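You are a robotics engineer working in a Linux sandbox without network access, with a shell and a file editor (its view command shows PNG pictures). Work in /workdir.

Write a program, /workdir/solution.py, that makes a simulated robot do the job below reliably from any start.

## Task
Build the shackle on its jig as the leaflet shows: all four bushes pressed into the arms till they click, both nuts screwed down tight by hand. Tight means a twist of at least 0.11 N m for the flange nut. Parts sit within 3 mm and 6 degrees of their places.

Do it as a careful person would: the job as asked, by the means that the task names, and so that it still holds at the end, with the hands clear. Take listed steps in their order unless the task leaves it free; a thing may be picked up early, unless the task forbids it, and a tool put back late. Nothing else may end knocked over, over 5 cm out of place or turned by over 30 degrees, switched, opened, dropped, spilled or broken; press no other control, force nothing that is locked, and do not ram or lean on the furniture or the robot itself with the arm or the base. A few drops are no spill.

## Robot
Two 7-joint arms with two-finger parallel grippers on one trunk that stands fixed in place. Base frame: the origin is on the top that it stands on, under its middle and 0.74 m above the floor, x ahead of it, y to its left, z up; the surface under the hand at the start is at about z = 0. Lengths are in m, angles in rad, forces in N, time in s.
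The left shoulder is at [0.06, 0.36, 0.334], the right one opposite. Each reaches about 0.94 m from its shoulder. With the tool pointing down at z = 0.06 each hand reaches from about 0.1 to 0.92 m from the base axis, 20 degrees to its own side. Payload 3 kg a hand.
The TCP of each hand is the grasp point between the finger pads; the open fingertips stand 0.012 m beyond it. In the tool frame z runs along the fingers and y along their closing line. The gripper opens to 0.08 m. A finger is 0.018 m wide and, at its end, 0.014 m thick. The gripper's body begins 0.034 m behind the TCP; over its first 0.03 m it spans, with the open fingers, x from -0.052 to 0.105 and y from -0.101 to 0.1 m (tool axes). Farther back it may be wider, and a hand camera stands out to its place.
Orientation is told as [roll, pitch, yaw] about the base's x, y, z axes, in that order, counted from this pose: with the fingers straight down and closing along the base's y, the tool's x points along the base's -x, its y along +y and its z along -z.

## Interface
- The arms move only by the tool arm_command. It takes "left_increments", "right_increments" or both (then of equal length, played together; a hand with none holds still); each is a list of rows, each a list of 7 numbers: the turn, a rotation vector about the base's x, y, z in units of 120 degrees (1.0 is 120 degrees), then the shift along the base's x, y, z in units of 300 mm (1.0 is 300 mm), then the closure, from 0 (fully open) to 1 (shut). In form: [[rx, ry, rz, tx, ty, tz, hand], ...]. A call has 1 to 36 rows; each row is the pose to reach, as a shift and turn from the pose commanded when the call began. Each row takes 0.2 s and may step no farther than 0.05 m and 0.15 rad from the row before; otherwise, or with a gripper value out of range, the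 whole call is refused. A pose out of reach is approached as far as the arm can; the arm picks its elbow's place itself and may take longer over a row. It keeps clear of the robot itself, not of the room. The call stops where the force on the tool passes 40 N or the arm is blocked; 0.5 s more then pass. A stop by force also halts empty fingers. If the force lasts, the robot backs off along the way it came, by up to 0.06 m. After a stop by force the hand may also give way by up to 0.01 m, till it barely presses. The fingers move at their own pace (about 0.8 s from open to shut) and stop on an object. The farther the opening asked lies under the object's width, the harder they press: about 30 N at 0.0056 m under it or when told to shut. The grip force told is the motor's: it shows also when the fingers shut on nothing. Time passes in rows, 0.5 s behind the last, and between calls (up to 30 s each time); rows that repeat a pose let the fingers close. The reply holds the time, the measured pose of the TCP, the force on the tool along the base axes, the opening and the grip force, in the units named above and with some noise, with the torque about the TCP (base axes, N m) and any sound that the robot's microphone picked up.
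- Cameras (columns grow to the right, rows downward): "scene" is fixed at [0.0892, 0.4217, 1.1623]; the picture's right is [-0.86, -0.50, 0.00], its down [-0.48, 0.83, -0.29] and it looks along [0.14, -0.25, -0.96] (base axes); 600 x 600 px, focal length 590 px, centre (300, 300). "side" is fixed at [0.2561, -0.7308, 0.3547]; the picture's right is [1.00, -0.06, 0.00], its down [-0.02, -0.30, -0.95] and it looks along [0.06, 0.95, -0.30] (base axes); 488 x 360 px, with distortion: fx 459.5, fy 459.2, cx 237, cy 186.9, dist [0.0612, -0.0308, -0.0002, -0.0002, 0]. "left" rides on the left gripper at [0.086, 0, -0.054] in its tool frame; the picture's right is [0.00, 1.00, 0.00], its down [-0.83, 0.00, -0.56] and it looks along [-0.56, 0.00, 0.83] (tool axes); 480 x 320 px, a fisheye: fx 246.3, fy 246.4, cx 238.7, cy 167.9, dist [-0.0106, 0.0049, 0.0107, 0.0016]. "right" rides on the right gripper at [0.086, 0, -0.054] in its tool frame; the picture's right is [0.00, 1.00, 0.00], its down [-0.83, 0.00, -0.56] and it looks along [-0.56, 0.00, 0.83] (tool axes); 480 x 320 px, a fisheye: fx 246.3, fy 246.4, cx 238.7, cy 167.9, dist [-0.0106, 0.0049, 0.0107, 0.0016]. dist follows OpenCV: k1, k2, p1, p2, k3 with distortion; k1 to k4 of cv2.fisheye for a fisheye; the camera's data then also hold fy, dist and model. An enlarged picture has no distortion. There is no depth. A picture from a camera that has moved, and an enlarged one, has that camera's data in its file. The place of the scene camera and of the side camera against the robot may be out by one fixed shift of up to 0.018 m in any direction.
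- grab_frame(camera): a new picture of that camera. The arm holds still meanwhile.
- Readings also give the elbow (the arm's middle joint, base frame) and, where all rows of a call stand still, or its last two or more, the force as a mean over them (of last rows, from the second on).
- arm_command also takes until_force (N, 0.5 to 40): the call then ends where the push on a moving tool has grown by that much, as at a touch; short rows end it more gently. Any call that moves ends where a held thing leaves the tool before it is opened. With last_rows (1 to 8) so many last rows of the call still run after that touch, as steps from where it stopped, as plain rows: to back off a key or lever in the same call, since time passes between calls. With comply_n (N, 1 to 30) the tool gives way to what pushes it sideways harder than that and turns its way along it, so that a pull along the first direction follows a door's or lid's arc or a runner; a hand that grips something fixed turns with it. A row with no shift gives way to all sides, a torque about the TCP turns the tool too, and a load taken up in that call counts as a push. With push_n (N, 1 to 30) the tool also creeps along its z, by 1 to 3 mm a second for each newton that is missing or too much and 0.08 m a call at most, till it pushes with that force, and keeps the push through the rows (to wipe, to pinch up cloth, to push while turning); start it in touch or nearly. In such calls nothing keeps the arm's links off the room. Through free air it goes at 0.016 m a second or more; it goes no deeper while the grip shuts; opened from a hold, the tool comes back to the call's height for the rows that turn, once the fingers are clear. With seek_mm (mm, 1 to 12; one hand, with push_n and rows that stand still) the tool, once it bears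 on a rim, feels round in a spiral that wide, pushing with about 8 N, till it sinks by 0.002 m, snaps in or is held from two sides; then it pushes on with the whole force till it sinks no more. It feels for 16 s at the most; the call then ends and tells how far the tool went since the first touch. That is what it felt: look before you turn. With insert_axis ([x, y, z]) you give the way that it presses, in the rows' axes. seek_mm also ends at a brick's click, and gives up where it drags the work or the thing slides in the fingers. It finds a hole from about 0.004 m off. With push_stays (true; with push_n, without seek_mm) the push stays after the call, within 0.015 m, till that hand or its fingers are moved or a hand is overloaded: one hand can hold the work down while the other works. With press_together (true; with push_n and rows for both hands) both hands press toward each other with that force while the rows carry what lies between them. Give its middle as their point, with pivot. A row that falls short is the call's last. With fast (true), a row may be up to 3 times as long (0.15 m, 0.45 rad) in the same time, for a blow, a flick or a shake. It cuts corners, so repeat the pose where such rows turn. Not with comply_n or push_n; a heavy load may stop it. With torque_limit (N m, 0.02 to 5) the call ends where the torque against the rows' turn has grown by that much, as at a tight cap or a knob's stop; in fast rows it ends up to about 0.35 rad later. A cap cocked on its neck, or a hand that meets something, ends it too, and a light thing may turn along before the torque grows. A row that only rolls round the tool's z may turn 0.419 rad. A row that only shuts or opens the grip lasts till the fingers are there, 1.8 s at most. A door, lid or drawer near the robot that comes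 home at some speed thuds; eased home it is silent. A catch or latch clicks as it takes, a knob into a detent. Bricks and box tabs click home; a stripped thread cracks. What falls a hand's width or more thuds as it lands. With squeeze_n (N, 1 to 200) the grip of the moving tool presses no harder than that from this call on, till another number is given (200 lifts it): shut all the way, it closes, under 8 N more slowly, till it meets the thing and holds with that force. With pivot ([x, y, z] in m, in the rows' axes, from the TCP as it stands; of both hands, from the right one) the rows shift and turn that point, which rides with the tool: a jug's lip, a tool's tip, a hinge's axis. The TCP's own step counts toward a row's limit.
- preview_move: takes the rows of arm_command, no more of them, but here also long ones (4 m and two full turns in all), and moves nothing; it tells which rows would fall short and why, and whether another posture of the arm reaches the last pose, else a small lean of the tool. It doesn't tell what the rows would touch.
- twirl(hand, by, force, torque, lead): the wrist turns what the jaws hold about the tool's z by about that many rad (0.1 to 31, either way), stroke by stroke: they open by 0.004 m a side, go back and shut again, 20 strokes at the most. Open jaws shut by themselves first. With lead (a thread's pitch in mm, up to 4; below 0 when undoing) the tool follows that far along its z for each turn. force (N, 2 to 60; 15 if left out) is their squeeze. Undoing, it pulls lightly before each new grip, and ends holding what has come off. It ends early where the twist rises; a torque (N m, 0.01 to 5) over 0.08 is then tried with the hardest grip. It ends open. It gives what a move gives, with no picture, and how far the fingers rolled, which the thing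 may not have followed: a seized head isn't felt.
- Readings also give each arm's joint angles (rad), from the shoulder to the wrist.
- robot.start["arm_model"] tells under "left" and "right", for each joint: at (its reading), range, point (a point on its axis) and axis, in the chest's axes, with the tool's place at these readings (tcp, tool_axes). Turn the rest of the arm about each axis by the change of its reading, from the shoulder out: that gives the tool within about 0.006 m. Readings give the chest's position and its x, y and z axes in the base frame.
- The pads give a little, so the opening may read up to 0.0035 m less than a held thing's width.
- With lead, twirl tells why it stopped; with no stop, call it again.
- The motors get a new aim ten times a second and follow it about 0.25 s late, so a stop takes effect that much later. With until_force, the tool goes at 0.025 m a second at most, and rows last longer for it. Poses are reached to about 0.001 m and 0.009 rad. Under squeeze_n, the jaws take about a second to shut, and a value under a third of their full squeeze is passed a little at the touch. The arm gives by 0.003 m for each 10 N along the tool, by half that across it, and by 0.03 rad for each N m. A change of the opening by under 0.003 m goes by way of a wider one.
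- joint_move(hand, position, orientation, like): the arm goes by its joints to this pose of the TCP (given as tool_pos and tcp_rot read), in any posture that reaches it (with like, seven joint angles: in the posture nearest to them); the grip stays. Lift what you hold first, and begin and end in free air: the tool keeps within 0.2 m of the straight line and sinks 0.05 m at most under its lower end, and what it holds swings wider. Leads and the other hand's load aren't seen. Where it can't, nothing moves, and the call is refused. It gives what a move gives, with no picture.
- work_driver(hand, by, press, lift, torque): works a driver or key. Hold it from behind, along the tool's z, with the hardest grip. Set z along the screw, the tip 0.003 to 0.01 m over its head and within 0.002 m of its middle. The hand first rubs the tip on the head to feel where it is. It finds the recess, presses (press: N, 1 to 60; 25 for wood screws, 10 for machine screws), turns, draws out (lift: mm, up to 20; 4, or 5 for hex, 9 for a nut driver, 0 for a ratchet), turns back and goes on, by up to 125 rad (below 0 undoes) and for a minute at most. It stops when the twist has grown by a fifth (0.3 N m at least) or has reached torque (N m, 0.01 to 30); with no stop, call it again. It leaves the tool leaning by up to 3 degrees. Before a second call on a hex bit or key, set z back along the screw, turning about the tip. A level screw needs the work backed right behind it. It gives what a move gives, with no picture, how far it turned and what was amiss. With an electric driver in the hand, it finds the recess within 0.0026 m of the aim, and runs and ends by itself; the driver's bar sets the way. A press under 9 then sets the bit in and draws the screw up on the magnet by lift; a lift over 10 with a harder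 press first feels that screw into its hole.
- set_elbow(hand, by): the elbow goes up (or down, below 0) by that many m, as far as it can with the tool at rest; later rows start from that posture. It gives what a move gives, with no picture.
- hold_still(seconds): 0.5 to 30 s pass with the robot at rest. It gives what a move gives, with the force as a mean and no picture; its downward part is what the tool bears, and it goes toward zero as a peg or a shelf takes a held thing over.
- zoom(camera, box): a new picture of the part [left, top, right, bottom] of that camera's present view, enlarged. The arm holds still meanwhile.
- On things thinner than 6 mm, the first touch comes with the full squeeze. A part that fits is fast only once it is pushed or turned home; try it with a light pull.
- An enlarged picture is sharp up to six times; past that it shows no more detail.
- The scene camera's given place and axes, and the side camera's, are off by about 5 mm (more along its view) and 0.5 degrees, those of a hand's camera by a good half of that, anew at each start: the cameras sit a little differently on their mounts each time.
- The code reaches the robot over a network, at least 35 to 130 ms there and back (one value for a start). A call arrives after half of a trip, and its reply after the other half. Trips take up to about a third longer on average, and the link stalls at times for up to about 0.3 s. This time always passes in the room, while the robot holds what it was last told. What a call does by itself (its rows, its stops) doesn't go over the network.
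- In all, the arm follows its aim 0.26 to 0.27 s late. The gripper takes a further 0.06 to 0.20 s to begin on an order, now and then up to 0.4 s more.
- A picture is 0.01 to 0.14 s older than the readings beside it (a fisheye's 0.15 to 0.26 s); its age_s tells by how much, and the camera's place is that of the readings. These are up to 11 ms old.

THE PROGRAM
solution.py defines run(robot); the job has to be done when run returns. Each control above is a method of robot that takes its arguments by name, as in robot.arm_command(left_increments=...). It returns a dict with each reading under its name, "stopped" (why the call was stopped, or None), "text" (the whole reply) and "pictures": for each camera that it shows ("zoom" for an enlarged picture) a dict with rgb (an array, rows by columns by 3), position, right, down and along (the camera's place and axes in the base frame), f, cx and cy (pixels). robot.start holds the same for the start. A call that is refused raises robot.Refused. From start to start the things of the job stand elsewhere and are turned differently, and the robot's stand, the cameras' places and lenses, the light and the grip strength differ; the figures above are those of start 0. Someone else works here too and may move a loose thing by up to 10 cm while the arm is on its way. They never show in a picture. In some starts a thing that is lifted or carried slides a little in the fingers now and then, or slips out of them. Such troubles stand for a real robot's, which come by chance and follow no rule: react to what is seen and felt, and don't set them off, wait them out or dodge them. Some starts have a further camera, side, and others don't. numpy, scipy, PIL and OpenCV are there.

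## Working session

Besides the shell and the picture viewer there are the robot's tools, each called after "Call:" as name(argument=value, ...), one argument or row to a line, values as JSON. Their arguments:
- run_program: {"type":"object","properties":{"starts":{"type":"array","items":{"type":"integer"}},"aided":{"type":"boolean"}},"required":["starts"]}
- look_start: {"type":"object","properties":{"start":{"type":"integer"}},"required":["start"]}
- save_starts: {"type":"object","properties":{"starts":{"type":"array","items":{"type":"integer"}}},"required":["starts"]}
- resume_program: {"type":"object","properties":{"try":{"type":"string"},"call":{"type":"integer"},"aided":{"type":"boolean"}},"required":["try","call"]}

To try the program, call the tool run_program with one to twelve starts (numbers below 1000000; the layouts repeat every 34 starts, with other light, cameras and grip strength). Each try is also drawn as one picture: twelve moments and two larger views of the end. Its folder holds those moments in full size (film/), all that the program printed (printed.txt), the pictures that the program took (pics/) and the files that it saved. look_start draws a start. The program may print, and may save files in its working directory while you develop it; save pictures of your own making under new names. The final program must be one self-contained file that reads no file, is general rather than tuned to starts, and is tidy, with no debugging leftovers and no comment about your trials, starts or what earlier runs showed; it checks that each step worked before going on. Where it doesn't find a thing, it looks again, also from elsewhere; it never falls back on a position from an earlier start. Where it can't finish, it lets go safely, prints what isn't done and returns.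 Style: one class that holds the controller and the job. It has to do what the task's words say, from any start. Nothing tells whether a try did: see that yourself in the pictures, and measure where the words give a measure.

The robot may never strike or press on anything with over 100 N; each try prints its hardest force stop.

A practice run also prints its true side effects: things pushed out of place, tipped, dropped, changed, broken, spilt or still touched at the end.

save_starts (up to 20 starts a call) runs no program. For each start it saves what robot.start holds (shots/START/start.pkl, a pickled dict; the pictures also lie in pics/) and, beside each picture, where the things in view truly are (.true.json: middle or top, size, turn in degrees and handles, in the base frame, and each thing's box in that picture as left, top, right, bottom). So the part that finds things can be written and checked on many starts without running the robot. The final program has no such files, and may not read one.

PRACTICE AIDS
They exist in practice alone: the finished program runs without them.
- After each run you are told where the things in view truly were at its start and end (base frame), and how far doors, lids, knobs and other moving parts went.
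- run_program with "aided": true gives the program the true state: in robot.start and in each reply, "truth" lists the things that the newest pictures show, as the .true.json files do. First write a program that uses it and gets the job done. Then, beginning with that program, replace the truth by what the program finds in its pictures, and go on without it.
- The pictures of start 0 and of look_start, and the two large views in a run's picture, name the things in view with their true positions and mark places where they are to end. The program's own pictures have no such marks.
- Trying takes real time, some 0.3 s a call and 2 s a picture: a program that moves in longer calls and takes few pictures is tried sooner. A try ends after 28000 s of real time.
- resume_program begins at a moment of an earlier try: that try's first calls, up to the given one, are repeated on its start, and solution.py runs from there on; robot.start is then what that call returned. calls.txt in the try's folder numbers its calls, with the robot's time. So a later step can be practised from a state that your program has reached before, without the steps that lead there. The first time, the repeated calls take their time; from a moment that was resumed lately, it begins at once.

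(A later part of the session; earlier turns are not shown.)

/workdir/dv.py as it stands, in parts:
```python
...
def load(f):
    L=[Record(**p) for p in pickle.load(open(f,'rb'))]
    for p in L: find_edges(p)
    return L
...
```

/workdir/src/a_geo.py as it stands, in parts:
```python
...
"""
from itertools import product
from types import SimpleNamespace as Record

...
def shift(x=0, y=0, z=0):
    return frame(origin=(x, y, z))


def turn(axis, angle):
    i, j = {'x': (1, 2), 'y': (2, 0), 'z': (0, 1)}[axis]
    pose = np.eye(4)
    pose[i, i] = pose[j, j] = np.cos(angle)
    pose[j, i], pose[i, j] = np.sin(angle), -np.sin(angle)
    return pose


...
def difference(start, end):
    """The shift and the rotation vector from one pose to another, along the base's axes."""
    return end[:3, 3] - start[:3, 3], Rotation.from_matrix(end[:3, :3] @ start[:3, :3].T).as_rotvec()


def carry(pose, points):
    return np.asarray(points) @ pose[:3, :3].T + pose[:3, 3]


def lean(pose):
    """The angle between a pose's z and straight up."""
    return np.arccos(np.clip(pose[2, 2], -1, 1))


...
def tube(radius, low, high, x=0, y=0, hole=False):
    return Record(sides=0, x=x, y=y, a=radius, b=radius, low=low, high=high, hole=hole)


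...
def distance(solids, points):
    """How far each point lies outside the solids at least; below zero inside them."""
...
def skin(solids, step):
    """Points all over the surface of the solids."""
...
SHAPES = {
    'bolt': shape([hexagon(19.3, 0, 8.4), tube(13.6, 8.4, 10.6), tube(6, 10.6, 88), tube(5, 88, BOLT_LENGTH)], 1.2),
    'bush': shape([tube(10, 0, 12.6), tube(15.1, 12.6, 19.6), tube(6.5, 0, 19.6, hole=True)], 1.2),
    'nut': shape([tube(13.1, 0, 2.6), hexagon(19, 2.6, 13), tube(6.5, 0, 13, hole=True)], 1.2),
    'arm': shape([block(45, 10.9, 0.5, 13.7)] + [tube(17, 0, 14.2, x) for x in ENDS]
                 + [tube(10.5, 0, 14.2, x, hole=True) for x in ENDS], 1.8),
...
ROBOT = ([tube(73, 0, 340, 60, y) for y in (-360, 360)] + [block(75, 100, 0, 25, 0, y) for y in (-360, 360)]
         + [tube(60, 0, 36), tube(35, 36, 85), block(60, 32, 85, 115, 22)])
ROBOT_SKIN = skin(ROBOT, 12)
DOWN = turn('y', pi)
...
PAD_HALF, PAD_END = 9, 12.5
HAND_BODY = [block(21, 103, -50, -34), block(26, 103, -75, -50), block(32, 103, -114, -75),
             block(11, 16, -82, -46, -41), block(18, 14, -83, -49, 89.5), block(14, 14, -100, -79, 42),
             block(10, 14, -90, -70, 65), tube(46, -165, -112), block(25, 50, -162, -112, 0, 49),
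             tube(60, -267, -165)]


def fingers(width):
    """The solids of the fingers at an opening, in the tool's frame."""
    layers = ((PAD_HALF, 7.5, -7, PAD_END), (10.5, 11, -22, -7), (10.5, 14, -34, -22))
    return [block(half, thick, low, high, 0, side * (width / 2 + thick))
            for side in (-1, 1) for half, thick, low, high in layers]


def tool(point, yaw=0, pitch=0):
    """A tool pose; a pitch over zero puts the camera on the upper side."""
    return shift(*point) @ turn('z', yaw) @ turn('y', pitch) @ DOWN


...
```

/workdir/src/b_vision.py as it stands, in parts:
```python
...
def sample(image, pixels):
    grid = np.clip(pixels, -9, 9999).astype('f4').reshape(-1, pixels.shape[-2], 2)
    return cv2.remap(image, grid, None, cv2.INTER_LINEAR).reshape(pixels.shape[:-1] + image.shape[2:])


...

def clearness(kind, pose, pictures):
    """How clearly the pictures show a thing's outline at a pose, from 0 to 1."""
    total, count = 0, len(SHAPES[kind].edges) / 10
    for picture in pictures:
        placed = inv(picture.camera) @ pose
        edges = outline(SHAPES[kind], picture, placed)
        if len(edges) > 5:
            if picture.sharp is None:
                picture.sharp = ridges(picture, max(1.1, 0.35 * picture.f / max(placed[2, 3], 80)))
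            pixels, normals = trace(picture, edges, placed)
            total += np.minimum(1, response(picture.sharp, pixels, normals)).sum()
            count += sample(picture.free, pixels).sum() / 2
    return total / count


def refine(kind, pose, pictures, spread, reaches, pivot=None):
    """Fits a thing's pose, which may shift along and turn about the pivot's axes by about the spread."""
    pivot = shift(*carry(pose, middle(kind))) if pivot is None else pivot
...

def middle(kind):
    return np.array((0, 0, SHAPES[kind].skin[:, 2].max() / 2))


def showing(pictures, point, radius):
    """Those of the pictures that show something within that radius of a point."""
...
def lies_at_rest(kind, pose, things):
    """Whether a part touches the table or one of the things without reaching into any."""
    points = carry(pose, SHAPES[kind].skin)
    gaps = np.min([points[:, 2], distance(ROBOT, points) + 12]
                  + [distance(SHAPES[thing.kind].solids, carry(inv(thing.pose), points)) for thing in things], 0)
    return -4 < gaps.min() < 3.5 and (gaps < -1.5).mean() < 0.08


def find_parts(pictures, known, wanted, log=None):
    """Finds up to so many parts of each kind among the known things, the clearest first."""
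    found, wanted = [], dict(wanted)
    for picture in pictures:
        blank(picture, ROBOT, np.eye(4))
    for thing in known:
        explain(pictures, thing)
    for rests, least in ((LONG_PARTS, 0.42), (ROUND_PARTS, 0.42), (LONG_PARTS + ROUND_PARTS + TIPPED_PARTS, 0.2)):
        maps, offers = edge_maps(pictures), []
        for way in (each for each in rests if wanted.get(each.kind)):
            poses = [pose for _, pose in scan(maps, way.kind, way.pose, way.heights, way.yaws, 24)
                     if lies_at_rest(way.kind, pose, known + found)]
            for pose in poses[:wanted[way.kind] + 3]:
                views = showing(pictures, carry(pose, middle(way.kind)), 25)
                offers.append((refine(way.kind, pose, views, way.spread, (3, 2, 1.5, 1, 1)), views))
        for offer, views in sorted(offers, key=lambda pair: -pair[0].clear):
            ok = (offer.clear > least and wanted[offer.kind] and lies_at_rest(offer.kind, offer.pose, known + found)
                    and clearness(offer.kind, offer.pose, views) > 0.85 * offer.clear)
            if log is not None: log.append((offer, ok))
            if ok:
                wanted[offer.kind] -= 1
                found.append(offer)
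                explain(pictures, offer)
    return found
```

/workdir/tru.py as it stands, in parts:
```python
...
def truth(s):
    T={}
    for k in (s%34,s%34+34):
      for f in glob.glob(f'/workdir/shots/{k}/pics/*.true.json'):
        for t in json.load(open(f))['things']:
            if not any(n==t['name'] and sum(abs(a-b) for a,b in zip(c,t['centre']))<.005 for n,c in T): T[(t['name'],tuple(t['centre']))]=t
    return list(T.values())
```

```bash
cd /workdir && for f in dv.py t3.py t4.py t5.py t6.py t7.py t8.py tru.py mt.py src/z_probe.py; do echo "### $f"; cat $f; done
```

```text
### dv.py
import sys,pickle,time,glob,os
exec(''.join(open(f).read() for f in sorted(glob.glob('/workdir/src/[a-e]_*.py'))))
from tru import truth
np.set_printoptions(precision=2,suppress=True,linewidth=170)
def load(f):
    L=[Record(**p) for p in pickle.load(open(f,'rb'))]
    for p in L: find_edges(p)
    return L
def draw(p,things,S=480,crop=None):
    im=p.rgb[:,:,::-1].copy(); k=S/480
    im=cv2.resize(im,None,fx=k,fy=k,interpolation=cv2.INTER_CUBIC)
    for t in things:
        T=inv(p.camera)@t.pose; E=outline(SHAPES[t.kind],p,T)
        for u,v in (project(p,carry(T,E[:,:3]))+.5)*k-.5:
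            cv2.circle(im,(int(u*16),int(v*16)),12,(0,255,0) if t.kind!='nut' else (255,0,255),-1,cv2.LINE_AA,4)
    return im
def grid(ims,n,f='/workdir/v/a.png'):
    while len(ims)%n: ims.append(0*ims[0])
    cv2.imwrite(f,np.vstack([np.hstack(ims[i:i+n]) for i in range(0,len(ims),n)]))
def yaw(T): return np.degrees(np.arctan2(T[1,0],T[0,0]))
### t3.py
from dv import *
def calib(P,jig):
    seen=np.array([inv(p.camera)@search('jig',jig,[p],shifted(jig,16,1.3),0.9) for p in P])
    spots=[np.r_[x,0,15,1] for x in (-60,60)]*(len(P)//2)
    spread=np.array((5,5,0.01,1e-5,1e-5,0.02,3,3,3,0.005,0.005,0.005))
    def place(values):
        mount, pose = MOUNT @ nudge(values[6:]), jig @ nudge(values[:6])
        return np.array([inv(picture.tool @ mount) @ pose for picture in P])
    def miss(x):
        a,b=(np.einsum('nij,nj->ni',T,spots) for T in (place(x*spread),seen))
        return np.r_[(500*(a[:,:2]/a[:,2:3]-b[:,:2]/b[:,2:3])).ravel(),x]
    rough=least_squares(miss,0*spread,loss='soft_l1').x*spread
    v,c,_=fit(SHAPES['jig'],P,place,spread,(3,2.5,2,1.5,1,1,.7,.5,.5),rough)
    return MOUNT@nudge(v[6:]),jig@nudge(v[:6]),rough,v,c
for s in (34,35,3,6,7,11,16,19,23,25,27,29):
    M,J,T,cal=pickle.load(open(f'runs/011_start{s}/cal.pkl','rb'))
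    for h in SIDES:
        P=[Record(**p) for p in cal[h]]
        for p in P: find_edges(p)
        t=time.time(); M[h],J[h],r,v,c=calib(P,T[0]['pose']); t=time.time()-t
        for p in P: p.camera=p.tool@M[h]
        e=[(refine('jig',J[h],[p],(1,1,1e-3,1e-5,1e-5,1e-5),(1.5,.7,.5)).pose-J[h])[:2,3] for p in P]
        print(s,h[0],J[h][:2,3],yaw(J[h]).round(2),r[6:9].round(1),v[6:9].round(1),np.degrees(v[9:]).round(1),'%.2f max %.2f t %.1f'%(c,np.abs(e).max(),t))
    pickle.dump((M,J,T,cal),open(f'runs/011_start{s}/cal2.pkl','wb'))
### t4.py
from dv import *
for s in (34,35,3,6,7,11,16,19,23,25,27,29):
    M,J,T,cal=pickle.load(open(f'runs/011_start{s}/cal2.pkl','rb'))
    P=[Record(**p) for h in SIDES for p in cal[h]]
    for p in P: find_edges(p)
    jig=J['left']
    P+=showing(load(f'runs/011_start{s}/log.pkl'),jig[:3,3],0)
    st=np.concatenate([np.zeros(6)]+[np.r_[difference(np.eye(4),inv(MOUNT)@M[h])] for h in SIDES]+[[0,0]])
    out=[]
    for fs in (1e-6,.02):
        spread=np.r_[5,5,0.01,1e-5,1e-5,0.02,[3,3,6,0.005,0.005,0.005]*2,fs,fs]
        def place(v):
            m={h:np.diag([1+v[18+k],1+v[18+k],1,1])@inv(MOUNT@nudge(v[6+6*k:12+6*k])) for k,h in enumerate(SIDES)}; pose=jig@nudge(v[:6])
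            return [m[p.hand]@inv(p.tool)@pose for p in P]
        v,c,_=fit(SHAPES['jig'],P,place,spread,(2,1.5,1,1,.7,.5,.5),st)
        j=jig@nudge(v[:6]); out.append(f'{j[:2,3]} {yaw(j):.2f} z{v[8]:.1f} {v[14]:.1f} f{100*v[18:]} {c:.3f}')
        if fs<1e-3: pickle.dump(({h:MOUNT@nudge(v[6+6*k:12+6*k]) for k,h in enumerate(SIDES)},j),open(f'runs/011_start{s}/cal3.pkl','wb'))
    print(s,len(P),' | '.join(out))
### t5.py
from dv import *
NAME={'shackle arm':'arm','shackle bolt':'bolt','twin spacer':'spacer','flanged bush':'bush','flange nut':'nut'}
def setup(s):
    M,J=pickle.load(open(f'runs/011_start{s}/cal3.pkl','rb')); L=load(f'runs/011_start{s}/log.pkl')
    for p in L: p.camera=p.tool@M[p.hand]
    return L,J
if __name__=='__main__':
  for s in map(int,sys.argv[1:]):
    L,J=setup(s); t0=time.time(); maps=edge_maps(L); C={}
    for k in RESTS: C[k]=[(i,)+c for i,r in enumerate(RESTS[k]) for c in scan(maps,k,r.pose,r.heights,r.yaws,40)]
    out=[]
    for t in truth(s):
        k=NAME.get(t['name'])
        if not k: continue
        c=np.array(t['centre'])*1000
        h=[(j%40,i,sc) for j,(i,sc,T) in enumerate(C[k]) if norm(carry(T,middle(k))[:2]-c[:2])<6 and abs(np.degrees(lean(T))-t['tilt'])<20]
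        out.append(f"{k[:2]}{t['tilt'] or ''}:"+('#%d/%.2f'%(min(h)[0],min(h)[2]) if h else 'MISS'))
    print(s,*sorted(out),'%.1f'%(time.time()-t0))
### t6.py
from t5 import *
class R: pass
r=R(); r.start=pickle.load(open('shots/8/start.pkl','rb'))
def judge(s,t):
    for u in truth(s):
        c=np.array(u['centre'])*1000; d=norm(carry(t.pose,middle(t.kind))-c)
        if d<14 and u['name'] in NAME:
            dt=abs(np.degrees(lean(t.pose))-u['tilt'])
            return ('T' if NAME[u['name']]==t.kind and d<6 and dt<12 else 'w'),d,dt
    return 'F',0,0
if __name__=='__main__':
  for s in map(int,sys.argv[1:]):
    L,J=setup(s); b=ShackleBuilder(r); t0=time.time(); b.find_fixtures(L); t1=time.time(); log=[]
    F=find_parts(L,b.things,KIT,log); t2=time.time()
    nm=lambda t:f"{t.kind[:2]}{np.degrees(lean(t.pose)).round() and int(np.degrees(lean(t.pose))) or ''}"
    print(s,len(F),'%.0f+%.0fs'%(t1-t0,t2-t1),*[f"{nm(t)}{judge(s,t)[0]}{t.clear:.2f}".replace('0.','.') for t in F],'| rej',*[f"{nm(t)}{judge(s,t)[0]}{t.clear:.2f}".replace('0.','.') for t,ok in sorted(log,key=lambda e:-e[0].clear) if not ok and (judge(s,t)[0]!='T' or not any(norm(f.pose[:3,3]-t.pose[:3,3])<10 for f in F))][:5], 'err %.1f'%max(judge(s,t)[1] for t in F))
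### t7.py
from t6 import *
ims=[]
def crop(L,t,F,S=240,r=45):
    c=carry(t.pose,middle(t.kind)); p=min(showing(L,c,0),key=lambda p:np.abs(project(p,carry(inv(p.camera),c))-240).max())
    im=draw(p,F,1440); u,v=(project(p,carry(inv(p.camera),c))*3); im=cv2.getRectSubPix(im,(r*7,r*7),(float(u),float(v)))
    return cv2.resize(im,(S,S),interpolation=cv2.INTER_AREA)
for s in map(int,sys.argv[1:]):
    L,J=setup(s); b=ShackleBuilder(r); b.find_fixtures(L)
    F=find_parts(L,b.things,KIT)
    for p in L: find_edges(p)
    for t in F:
        if judge(s,t)[0]!='T':
            im=crop(L,t,b.things+[t]); cv2.putText(im,f'{s} {t.kind} {np.degrees(lean(t.pose)):.0f} {t.pose[:2,3].round()}',(2,12),0,.4,(0,0,255)); ims.append(im)
    for u in truth(s):
        c=np.array(u['centre'])*1000
        if u['name'] in NAME and not any(norm(carry(t.pose,middle(t.kind))-c)<14 for t in F):
            t=Record(kind='nut',pose=shift(*c)@shift(z=-6)); im=crop(L,t,[],r=70); cv2.putText(im,f"{s} missed {u['name']} {u['tilt']}",(2,12),0,.4,(0,0,255)); ims.append(im)
grid(ims,6)
### t8.py
from t6 import *
for s,k,ax,deg,c in ((27,'spacer','x',90,(356,-499)),(34,'nut','y',45,(92,8)),(7,'nut','y',45,(239,358)),(16,'nut','y',45,(256,-388)),(19,'bush','y',90,(189,339)),(25,'bolt','y',0,(465,12))):
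    L,J=setup(s); b=ShackleBuilder(r); b.find_fixtures(L)
    F=find_parts(L,b.things,{**KIT,k:KIT[k]-1}); M=edge_maps(L)
    w=rest(k,ax,deg,TOPS,360,4)
    C=scan(M,k,w.pose,w.heights,w.yaws,200)
    for i,(sc,T) in enumerate(C):
        if norm(carry(T,middle(k))[:2]-c)<12:
            t=refine(k,T,showing(L,T[:3,3],25),LOOSE,(3,2,1.5,1,1))
            print(s,k,i,'%.2f top %.2f'%(sc,C[0][0]),carry(T,middle(k)).round(),lies_at_rest(k,T,b.things+F),'->',round(t.clear,2),carry(t.pose,middle(k)).round(),np.degrees(lean(t.pose)).round(),lies_at_rest(k,t.pose,b.things+F)); break
    else: print(s,'none')
### tru.py
import json,glob
def truth(s):
    T={}
    for k in (s%34,s%34+34):
      for f in glob.glob(f'/workdir/shots/{k}/pics/*.true.json'):
        for t in json.load(open(f))['things']:
            if not any(n==t['name'] and sum(abs(a-b) for a,b in zip(c,t['centre']))<.005 for n,c in T): T[(t['name'],tuple(t['centre']))]=t
    return list(T.values())
### mt.py
import cv2,numpy as np,sys
out,n,h=sys.argv[1],int(sys.argv[2]),int(sys.argv[3])
ims=[]
for f in sys.argv[4:]:
    im=cv2.imread(f); s=h/im.shape[0]
    im=cv2.resize(im,None,fx=s,fy=s,interpolation=cv2.INTER_AREA if s<1 else cv2.INTER_CUBIC)
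    cv2.putText(im,f.split('/')[-1][:-4],(5,18),0,0.55,(0,255,255),1)
    ims.append(im)
W=max(i.shape[1] for i in ims);H=max(i.shape[0] for i in ims)
ims=[np.pad(i,((0,H-i.shape[0]),(0,W-i.shape[1]),(0,0))) for i in ims]
while len(ims)%n: ims.append(np.zeros_like(ims[0]))
cv2.imwrite(out,np.vstack([np.hstack(ims[i:i+n]) for i in range(0,len(ims),n)]))
### src/z_probe.py

import pickle, time
def dump(pics): return [{k:v for k,v in vars(p).items() if k not in ('field','free')} for p in pics]
def run(robot):
    b=ShackleBuilder(robot)
    for h in SIDES: b.glide(h,[shift(z=max(0,380-b.pose(h)[2,3]))@b.pose(h)])
    pics=b.photograph_table()
    pickle.dump(dump(pics),open('log.pkl','wb'))
    b.find_fixtures(pics); cal={}
    for h in ('right','left'):
        p,v,c=b.calibrate(h); cal[h]=dump(p); print(h,len(p),b.jig[h][:3,3].round(2),v[6:9].round(1),round(c,2))
    pickle.dump((b.mount,b.jig,[vars(t) for t in b.things],cal),open('cal.pkl','wb'))
    print(b.now['time'],round(time.process_time()),pics[0].f)
```

View /workdir/start0/pics/000_scene.png

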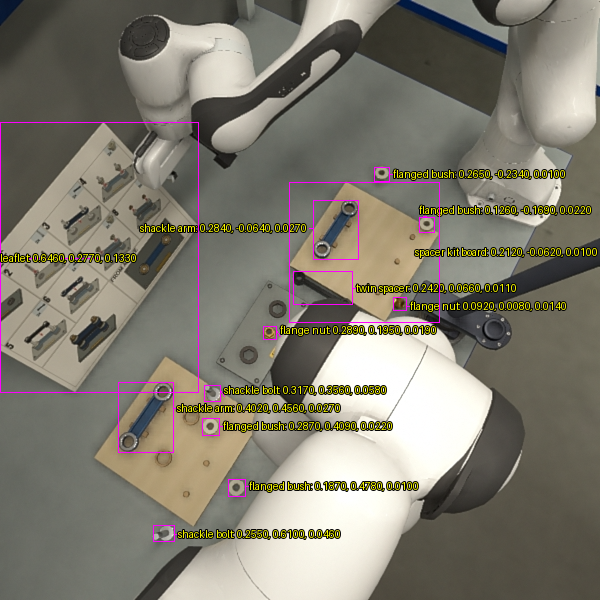

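```bash
cd /workdir && time python t7.py 34 7 16 27 29
```

```text
real	1m5.014s
user	1m4.293s
sys	0m1.962s
```

View /workdir/v/a.png

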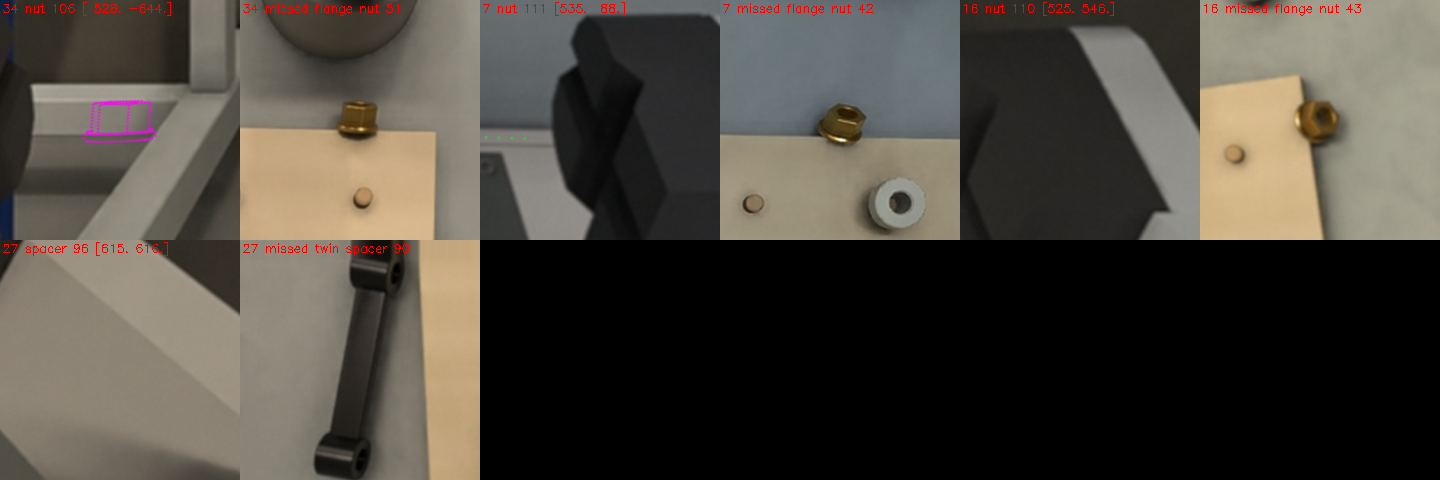

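```bash
cd /workdir && sed -i 's|total, count = 0, len(SHAPES\[kind\].edges) / 10|total, count = 0, len(SHAPES[kind].edges) / 3|; s|((LONG_PARTS, 0.42), (ROUND_PARTS, 0.42), (LONG_PARTS + ROUND_PARTS + TIPPED_PARTS, 0.2))|((LONG_PARTS, 0.36), (ROUND_PARTS, 0.36), (LONG_PARTS + ROUND_PARTS + TIPPED_PARTS, 0.15))|' src/b_vision.py && (python t6.py 34 7 16 27 29 3 > /tmp/a.txt & python t6.py 35 6 11 19 23 25 > /tmp/b.txt; wait; cat /tmp/a.txt /tmp/b.txt)
```

```text
34 11 2+7s arT.52 arT.45 sp3T.43 buT.53 boT.50 buT.50 buT.49 nuT.49 boT.47 buT.37 nu105F.28 | rej nu180F.44 nu180F.37 sp6w.37 nu180w.34 nu180w.32 err 3.7
7 11 2+8s arT.53 arT.52 sp1T.45 buT.59 buT.53 nuT.45 boT.44 buT.42 buT.39 bo95T.41 nu110F.31 | rej nu180F.39 nu180w.34 nu180w.34 nu42T.30 spw.28 err 3.0
16 11 2+7s sp2T.55 arT.52 arT.47 nuT.59 buT.59 boT.56 boT.55 buT.53 buT.43 buT.40 nu110F.30 | rej nu180F.44 nu179w.43 bu179w.40 bu180w.35 nu179F.34 err 2.7
27 11 2+7s arT.55 arT.53 nuT.62 boT.59 buT.57 boT.54 buT.53 buT.52 nuT.50 buT.50 sp91T.28 | rej nu179w.41 nu180F.36 arF.32 sp4w.28 nu180w.28 err 3.0
29 11 2+6s spT.63 arT.57 arT.52 buT.60 nuT.57 buT.57 buT.53 boT.45 buT.44 boT.43 nu45T.37 | rej bu179w.39 nu180F.38 bu180w.38 nu180F.36 nu180w.31 err 2.0
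3 11 2+7s arT.54 sp2T.52 arT.51 nuT.54 boT.54 buT.53 boT.51 buT.48 nuT.48 buT.43 bu64T.48 | rej nu180F.41 nu179w.40 nu180w.32 sp6w.32 bu69F.31 err 2.7
35 11 2+5s arT.58 sp2T.55 arT.53 nuT.57 buT.54 buT.52 boT.52 buT.50 nu180T.48 buT.46 boT.45 | rej nu180F.40 nu179w.39 nu180F.38 bu180w.32 buF.31 err 3.3
6 11 2+7s arT.60 sp7T.52 arT.51 bu180T.58 nuT.58 bu179T.54 boT.54 buT.51 buT.51 nuT.48 bo95T.28 | rej nu180w.42 buw.41 buw.41 nu180F.41 bu180w.38 err 3.6
11 11 2+7s sp6T.58 arT.54 arT.50 nuT.55 nuT.52 buT.50 buT.49 buT.49 boT.46 boT.42 bu90T.41 | rej nu180w.44 bu180w.43 nu180F.38 nu180F.37 buF.34 err 2.6
19 11 2+7s sp2T.58 arT.58 arT.55 bu180T.60 boT.60 nuT.58 buT.58 boT.58 buT.54 nuT.53 bu87T.43 | rej nu180F.51 nu180F.47 buF.41 nu180w.37 buw.37 err 1.6
23 11 2+6s sp7T.61 arT.54 arT.51 buT.55 buT.51 buT.50 buT.47 boT.45 nuT.44 nuT.44 bo94T.39 | rej nu179w.43 nu180F.41 bu180w.37 nu179w.37 buF.37 err 4.1
25 11 2+6s arT.52 sp2T.50 arT.50 buT.54 nu179T.50 buT.43 nuT.42 buT.39 boT.38 buT.38 boT.34 | rej nu179F.37 bu179w.35 bu180w.33 nu180w.32 spw.30 err 2.8
```

```bash
cd /workdir && python - <<'E'
import re
s=open('src/b_vision.py').read()
s=s.replace('''def clearness(kind, pose, pictures):
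    """How clearly the pictures show a thing's outline at a pose, from 0 to 1."""
    total, count = 0, len(SHAPES[kind].edges) / 3
''','''def clearness(kind, pose, pictures):
    """How clearly the pictures show a thing at a pose, from 0 to about 1: by its outline, a nut also by its brass."""
    total, count = 0, len(SHAPES[kind].edges) / 3
''')
s=s.replace('''            count += sample(picture.free, pixels).sum() / 2
    return total / count
''','''            count += sample(picture.free, pixels).sum() / 2
            if kind == 'nut':
                red, _, blue = sample(picture.rgb, pixels).T
                total += 0.3 * (blue < 0.45 * red).sum() - 0.08 * len(edges)
    return total / count
''')
open('src/b_vision.py','w').write(s)
E
(python t6.py 34 7 16 27 29 3 > /tmp/a.txt & python t6.py 35 6 11 19 23 25 > /tmp/b.txt; wait; cat /tmp/a.txt /tmp/b.txt)
```

```text
34 11 2+6s arT.52 arT.45 sp3T.43 buT.53 boT.50 nuT.50 buT.50 buT.49 boT.47 buT.37 nu51T.38 | rej sp6w.37 nu180F.37 nu180w.36 nu108w.31 nu180F.31 err 3.7
7 11 2+7s arT.53 arT.52 sp1T.45 buT.59 buT.53 boT.44 nuT.44 buT.42 buT.39 bo95T.41 nu42T.33 | rej nu180w.34 nu180F.32 nuw.30 nuw.30 spw.28 err 3.0
16 11 2+6s sp2T.55 arT.52 arT.47 nuT.64 buT.59 boT.56 boT.55 buT.53 buT.43 buT.40 nu43T.35 | rej nu179w.50 bu179w.40 nu180F.37 bu180w.35 nuw.34 err 2.7
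27 11 2+7s arT.55 arT.53 nuT.70 boT.59 nuT.57 buT.57 boT.54 buT.53 buT.52 buT.50 sp91T.28 | rej nu179w.49 nu180w.35 arF.32 nu180F.29 sp4w.28 err 3.0
29 11 2+6s spT.63 arT.57 arT.52 nuT.63 buT.60 buT.57 buT.53 boT.45 buT.44 boT.43 nu45T.40 | rej bu179w.39 bu180w.38 nu180F.31 bu180w.30 buF.29 err 2.0
3 11 2+6s arT.54 sp2T.52 arT.51 nuT.57 boT.54 buT.53 nuT.52 boT.51 buT.48 buT.43 bu64T.48 | rej nu179w.42 nu180w.34 nu180F.34 sp6w.32 bu69F.31 err 2.7
35 11 2+5s arT.58 sp2T.55 arT.53 nuT.62 nu180T.54 buT.54 buT.52 boT.52 buT.50 buT.46 boT.45 | rej nu179w.45 nuw.35 nu180F.33 bu180w.32 nu180F.32 err 3.3
6 11 2+6s arT.60 sp7T.52 arT.51 nuT.60 bu180T.58 bu179T.54 boT.54 nuT.53 buT.51 buT.51 bo95T.28 | rej nu180w.45 buw.41 buw.41 bu180w.38 nu180w.35 err 3.6
11 11 2+6s sp6T.58 arT.54 arT.50 nuT.58 nuT.57 buT.50 buT.49 buT.49 boT.46 boT.42 bu90T.41 | rej nu180w.44 bu180w.43 nu180w.37 buF.34 nu180F.32 err 2.6
19 11 2+7s sp2T.58 arT.58 arT.55 nuT.65 bu180T.60 boT.60 nuT.60 buT.58 boT.58 buT.54 bu87T.43 | rej nu180F.43 nu179w.41 buF.41 nu180F.40 buw.37 err 1.6
23 11 2+6s sp7T.61 arT.54 arT.51 buT.55 nuT.51 buT.51 buT.50 buT.47 nuT.46 boT.45 bo94T.39 | rej nu179w.45 nu179w.43 bu180w.37 buF.37 bu180w.36 err 4.1
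25 11 2+6s arT.52 sp2T.50 arT.50 buT.54 nu179T.49 nuT.43 buT.43 buT.39 boT.38 buT.38 boT.34 | rej bu179w.35 bu180w.33 nu179F.30 spw.30 buw.29 err 2.8
```

```bash
cd /workdir
python - <<'E'
from tru import truth
import numpy as np
print([t for t in truth(8) if 'jig' in t['name'] or 'spacer' in t['name']])
for s in range(34):
    T=truth(s); J=[t for t in T if 'jig' in t['name']]
    if not J: print(s,'nojig'); continue
    j=np.array(J[0]['centre'])*1000; out=[]
    for t in T:
        d=np.array(t['centre'])*1000-j
        if t['name'].split()[-1] in('bolt','nut','bush','arm','spacer') and abs(d[0])<75 and abs(d[1])<125: out.append(f"{t['name'].split()[-1][:2]}{d[0]:.0f},{d[1]:.0f}")
    print(s,j[:2].round(),*out,end=' | ')
E
```

```text
[{'name': 'twin spacer', 'centre': [0.397, 0.172, 0.011], 'size': [0.136, 0.025, 0.022], 'yaw': 87.0, 'tilt': 0, 'foot_top_z': [0.0, 0.022], 'box': [113, 223, 140, 255]}, {'name': 'spacer kit board', 'centre': [0.37, -0.033, 0.01], 'size': [0.23, 0.23, 0.02], 'yaw': -87.0, 'tilt': 0, 'foot_top_z': [0.0, 0.02], 'box': [53, 194, 178, 237]}]
0 nojig
1 nojig
2 nojig
3 nojig
4 nojig
5 nojig
6 nojig
7 nojig
8 nojig
9 nojig
10 nojig
11 nojig
12 nojig
13 nojig
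14 nojig
15 nojig
16 nojig
17 nojig
18 nojig
19 nojig
20 nojig
21 nojig
22 nojig
23 nojig
24 nojig
25 nojig
26 nojig
27 nojig
28 nojig
29 nojig
30 nojig
31 nojig
32 nojig
33 nojig
```

```bash
cd /workdir && python - <<'E'
from tru import truth
import pickle, numpy as np
print(set(t['name'] for s in range(34) for t in truth(s)))
for s in (34,35,3,6,7,11,16,19,23,25,27,29):
    M,J=pickle.load(open(f'runs/011_start{s}/cal3.pkl','rb')); T=truth(s); out=[]
    b=[np.array(t['centre'][:2])*1000 for t in T if 'board' in t['name']]
    for t in T:
        d=np.array(t['centre'])*1000-J[:3,3]
        if t['name'].split()[-1] in('bolt','nut','bush','arm','spacer') and abs(d[0])<75 and abs(d[1])<135: out.append(f"{t['name'].split()[-1][:2]}{d[0]:.0f},{d[1]:.0f}")
    print(s,J[:2,3].round(),[list((x-J[:2,3]).round()) for x in b].__repr__().replace('np.float64',''),*out)
E
```

```text
{'flange nut', 'twin spacer', 'shackle bolt', 'leaflet', 'shackle arm', 'spacer kit board', 'bolt kit board', 'flanged bush'}
34 [300. 200.] [[(-88.0), (-262.0)], [(31.0), (258.0)]] sp-58,-134 nu-11,-5
35 [250.  50.] [[(37.0), (256.0)], [(44.0), (-301.0)]] sp-25,-63
3 [ 300. -100.] [[(35.0), (304.0)], [(57.0), (-291.0)]] sp-66,-121
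6 [ 300. -100.] [[(-19.0), (-292.0)], [(72.0), (241.0)]]
7 [300. 100.] [[(63.0), (270.0)], [(25.0), (-260.0)]] bo-43,120 nu-14,-89
11 [300. 100.] [[(73.0), (256.0)]]
16 [ 300. -200.] [[(58.0), (-298.0)], [(70.0), (255.0)]]
19 [300. 100.] [[(39.0), (-287.0)], [(21.0), (233.0)]] bo10,-2
23 [ 300. -100.] [[(55.0), (-271.0)], [(72.0), (270.0)]] bo-4,-14
25 [ 300. -100.] [[(34.0), (-248.0)]] sp-37,-5
27 [ 300. -100.] [[(32.0), (-248.0)]]
29 [300. 100.] [[(72.0), (-250.0)], [(11.0), (279.0)]]
```

```bash
cd /workdir && python - <<'E'
s=open('src/a_geo.py').read()
s=s.replace('''from itertools import product
from types''','''from heapq import merge
from itertools import islice, product
from operator import attrgetter
from types''')
s=s.replace('''def lean(pose):''','''def apart(first, second):
    """How far two poses differ, with a turn of 0.01 rad counted as 1 mm."""
    way, spin = difference(first, second)
    return norm(way) + 100 * norm(spin)


def lean(pose):''')
s+='''
def gaps(points, things):
    """How far each point lies from the table and from the things."""
    return np.min([points[:, 2]] + [distance(SHAPES[thing.kind].solids, carry(inv(thing.pose), points))
                                    for thing in things], 0)


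def middle(kind):
    return np.array((0, 0, SHAPES[kind].skin[:, 2].max() / 2))


# ---------------------------------------------------------------- grips

def spins(count):
    return [turn('z', 2 * pi * i / count) for i in range(count)]


def symmetries(kind):
    """The moves that leave a part as it is."""
    if kind in ('arm', 'spacer'):
        flip = shift(*middle(kind)) @ turn('x', pi) @ shift(*-middle(kind))
        return [spin @ side for spin in spins(2) for side in (np.eye(4), flip)]
    return spins(12 if kind == 'bush' else 6)


def holds(kind, width, points, pitches, depths, round_faces=False, roll=0, cost=0):
    """Tool poses in a part's frame whose pads meet it at the points, at these depths beyond their middle."""
    found = []
    for point, pitch, depth in product(points, pitches, depths):
        pose = shift(*point) @ turn('x', roll) @ turn('y', radians(pitch)) @ DOWN @ shift(z=-depth)
        local = carry(inv(pose), SHAPES[kind].skin)
        if distance(HAND_BODY, local).min() > 3 and distance(fingers(width + 1), local).min() > 0:
            found.append(Record(pose=pose, width=width, round_faces=round_faces,
                                cost=cost + 0.05 * (depth - depths[0])))
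    return found


SLANTS = (20, -20, 43, -43)
FROM_BELOW = (180, 160, -160, 137, -137, 115, -115, 90, -90)
HOLDS = {
    'bolt': holds('bolt', 12, [(0, 0, 62), (0, 0, 45)], (0, *SLANTS, -58), (0, 5, 9), True),
    'bush': (holds('bush', 30.2, [(0, 0, 16.1)], (0, *SLANTS, *FROM_BELOW), (8, 10), True)
             + holds('bush', 20, [(0, 0, 6), (0, 0, 3)], FROM_BELOW[:5], (8, 10), True, cost=-0.2)),
    'nut': (holds('nut', 19, [(0, 0, 8.5)], (0,), (7.5,)) + holds('nut', 19, [(0, 0, 10.5)], SLANTS, (10, 11.5), cost=0.3)
            + holds('nut', 26.2, [(0, 0, 1.3)], (0, *SLANTS, *FROM_BELOW), (6, 9), True, cost=0.8)),
    'arm': (holds('arm', 21.8, [(-9, 0, 7.1), (9, 0, 7.1)], (0,), (7,))
            + holds('arm', 21.8, [(0, 0, 8)], SLANTS, (7, 11))
            + holds('arm', 13.2, [(-25, 0, 7.1), (25, 0, 7.1)], (0, *SLANTS), (5,), roll=pi / 2)),
    'spacer': (holds('spacer', 8.4, [(-9, 0, 11), (9, 0, 11)], (0,), (5,))
               + holds('spacer', 8.4, [(0, 0, 11)], SLANTS, (5, 8))
               + holds('spacer', 12, [(-25, 0, 11), (25, 0, 11)], (0, *SLANTS), (5,), roll=pi / 2)),
}


def grips(part):
    """All holds on a part as it lies, from each of its sides."""
    x, y, _ = part.pose[:3, :3].T @ (0.2, 0, 1)
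    found = []
    for hold in HOLDS[part.kind]:
        sides = [turn('z', np.arctan2(y, x)) @ spin for spin in spins(12)] if hold.round_faces else symmetries(part.kind)
        found += [Record(hold=hold, grasp=side @ hold.pose, opening=hold.width + 10) for side in sides]
    return found

'''
s=s.replace('''def tool(point, yaw''','''def hand_room(pose, opening, things, points):
    """How much more room than it needs a hand has among the things and points."""
    local = carry(inv(pose), points)
    local = local[(np.abs(local - (25, 0, -125)) < (115, 130, 170)).all(1)]
    tips = carry(pose, list(product((-PAD_HALF, PAD_HALF), np.outer((-1, 1), opening / 2 + np.array((0, 7, 15))).ravel(),
                                    (PAD_END,))))
    near = [thing for thing in things if norm(thing.pose[:2, 3] - pose[:2, 3]) < 220]
    return min(carry(pose, HAND_SKIN)[:, 2].min() - 4, distance(HAND_BODY, local).min(initial=30) - 4,
               2 * distance(fingers(opening), local).min(initial=30) - 2, 8 * gaps(tips, near).min() - 6)


def tool(point, yaw''')
s=s.replace('''             tube(60, -267, -165)]
''','''             tube(60, -267, -165)]
HAND_SKIN = skin(HAND_BODY, 18)
''')
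open('src/a_geo.py','w').write(s)
s=open('src/b_vision.py').read()
s=s.replace('''def middle(kind):
    return np.array((0, 0, SHAPES[kind].skin[:, 2].max() / 2))


''','')
s=s.replace('''    gaps = np.min([points[:, 2], distance(ROBOT, points) + 12]
                  + [distance(SHAPES[thing.kind].solids, carry(inv(thing.pose), points)) for thing in things], 0)
    return -4 < gaps.min() < 3.5 and (gaps < -1.5).mean() < 0.08
''','''    room = np.minimum(gaps(points, things), distance(ROBOT, points) + 12)
    return -4 < room.min() < 3.5 and (room < -1.5).mean() < 0.08
''')
s=s.replace('''def find_parts(pictures, known, wanted, log=None):''','''def find_parts(pictures, known, wanted):''')
s=s.replace('''            ok = (offer.clear > least and wanted[offer.kind] and lies_at_rest(offer.kind, offer.pose, known + found)
                    and clearness(offer.kind, offer.pose, views) > 0.85 * offer.clear)
            if log is not None: log.append((offer, ok))
            if ok:
''','''            if (offer.clear > least and wanted[offer.kind] and lies_at_rest(offer.kind, offer.pose, known + found)
                    and clearness(offer.kind, offer.pose, views) > 0.85 * offer.clear):
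''')
open('src/b_vision.py','w').write(s)
E
python - <<'E'
import os; os.chdir('/workdir')
import time; t=time.time()
from dv import *
print(time.time()-t, {k:len(v) for k,v in HOLDS.items()}, len(HAND_SKIN), len(ROBOT_SKIN), {k:len(v.skin) for k,v in SHAPES.items()})
for k in HOLDS: print(k, sorted(set((h.width, round(np.degrees(np.arctan2(h.pose[0,2]*-1,-h.pose[2,2])))) for h in HOLDS[k])))
E
python - <<'E'
import pickle
s=pickle.load(open('/workdir/shots/8/start.pkl','rb'))
print(s['arm_model']['left']['range']); print([ (k) for k in s])
E
```

```text
1.8924953937530518 {'bolt': 25, 'bush': 42, 'nut': 28, 'arm': 14, 'spacer': 13} 697 3495 {'bolt': 432, 'bush': 231, 'nut': 178, 'arm': 382, 'spacer': 364, 'jig': 630, 'spacer board': 1032, 'bolt board': 1152, 'leaflet': 530}
bolt [(12, -58), (12, -43), (12, -20), (12, 0), (12, 20), (12, 43)]
bush [(20, -160), (20, -137), (20, 137), (20, 160), (20, 180), (30.2, -160), (30.2, -137), (30.2, -115), (30.2, -90), (30.2, -43), (30.2, -20), (30.2, 0), (30.2, 20), (30.2, 43), (30.2, 90), (30.2, 115), (30.2, 137), (30.2, 160), (30.2, 180)]
nut [(26.2, -160), (26.2, -137), (26.2, -115), (26.2, -90), (26.2, -43), (26.2, -20), (26.2, 0), (26.2, 20), (26.2, 43), (26.2, 90), (26.2, 115), (26.2, 137), (26.2, 160), (26.2, 180)]
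arm [(13.2, -90), (13.2, -63), (13.2, 90), (21.8, -43), (21.8, -20), (21.8, 0), (21.8, 20)]
spacer [(8.4, -43), (8.4, -20), (8.4, 0), (8.4, 20), (12, -90), (12, -63), (12, 90)]
[[-2.86234, 2.86234], [-1.72788, 1.72788], [-2.86234, 2.86234], [0.10472, 3.03687], [-2.86234, 2.86234], [-0.57596, 3.12414], [-3.64774, 2.07694]]
['stopped', 'text', 'time', 'left_tool_pos', 'left_tcp_rot', 'left_ft_force', 'left_wrist_torque', 'left_gripper_width', 'left_finger_force', 'left_joint angles', 'left_elbow', 'right_tool_pos', 'right_tcp_rot', 'right_ft_force', 'right_wrist_torque', 'right_gripper_width', 'right_finger_force', 'right_joint angles', 'right_elbow', 'chest position', 'chest axes', 'pictures', 'arm_model']
```

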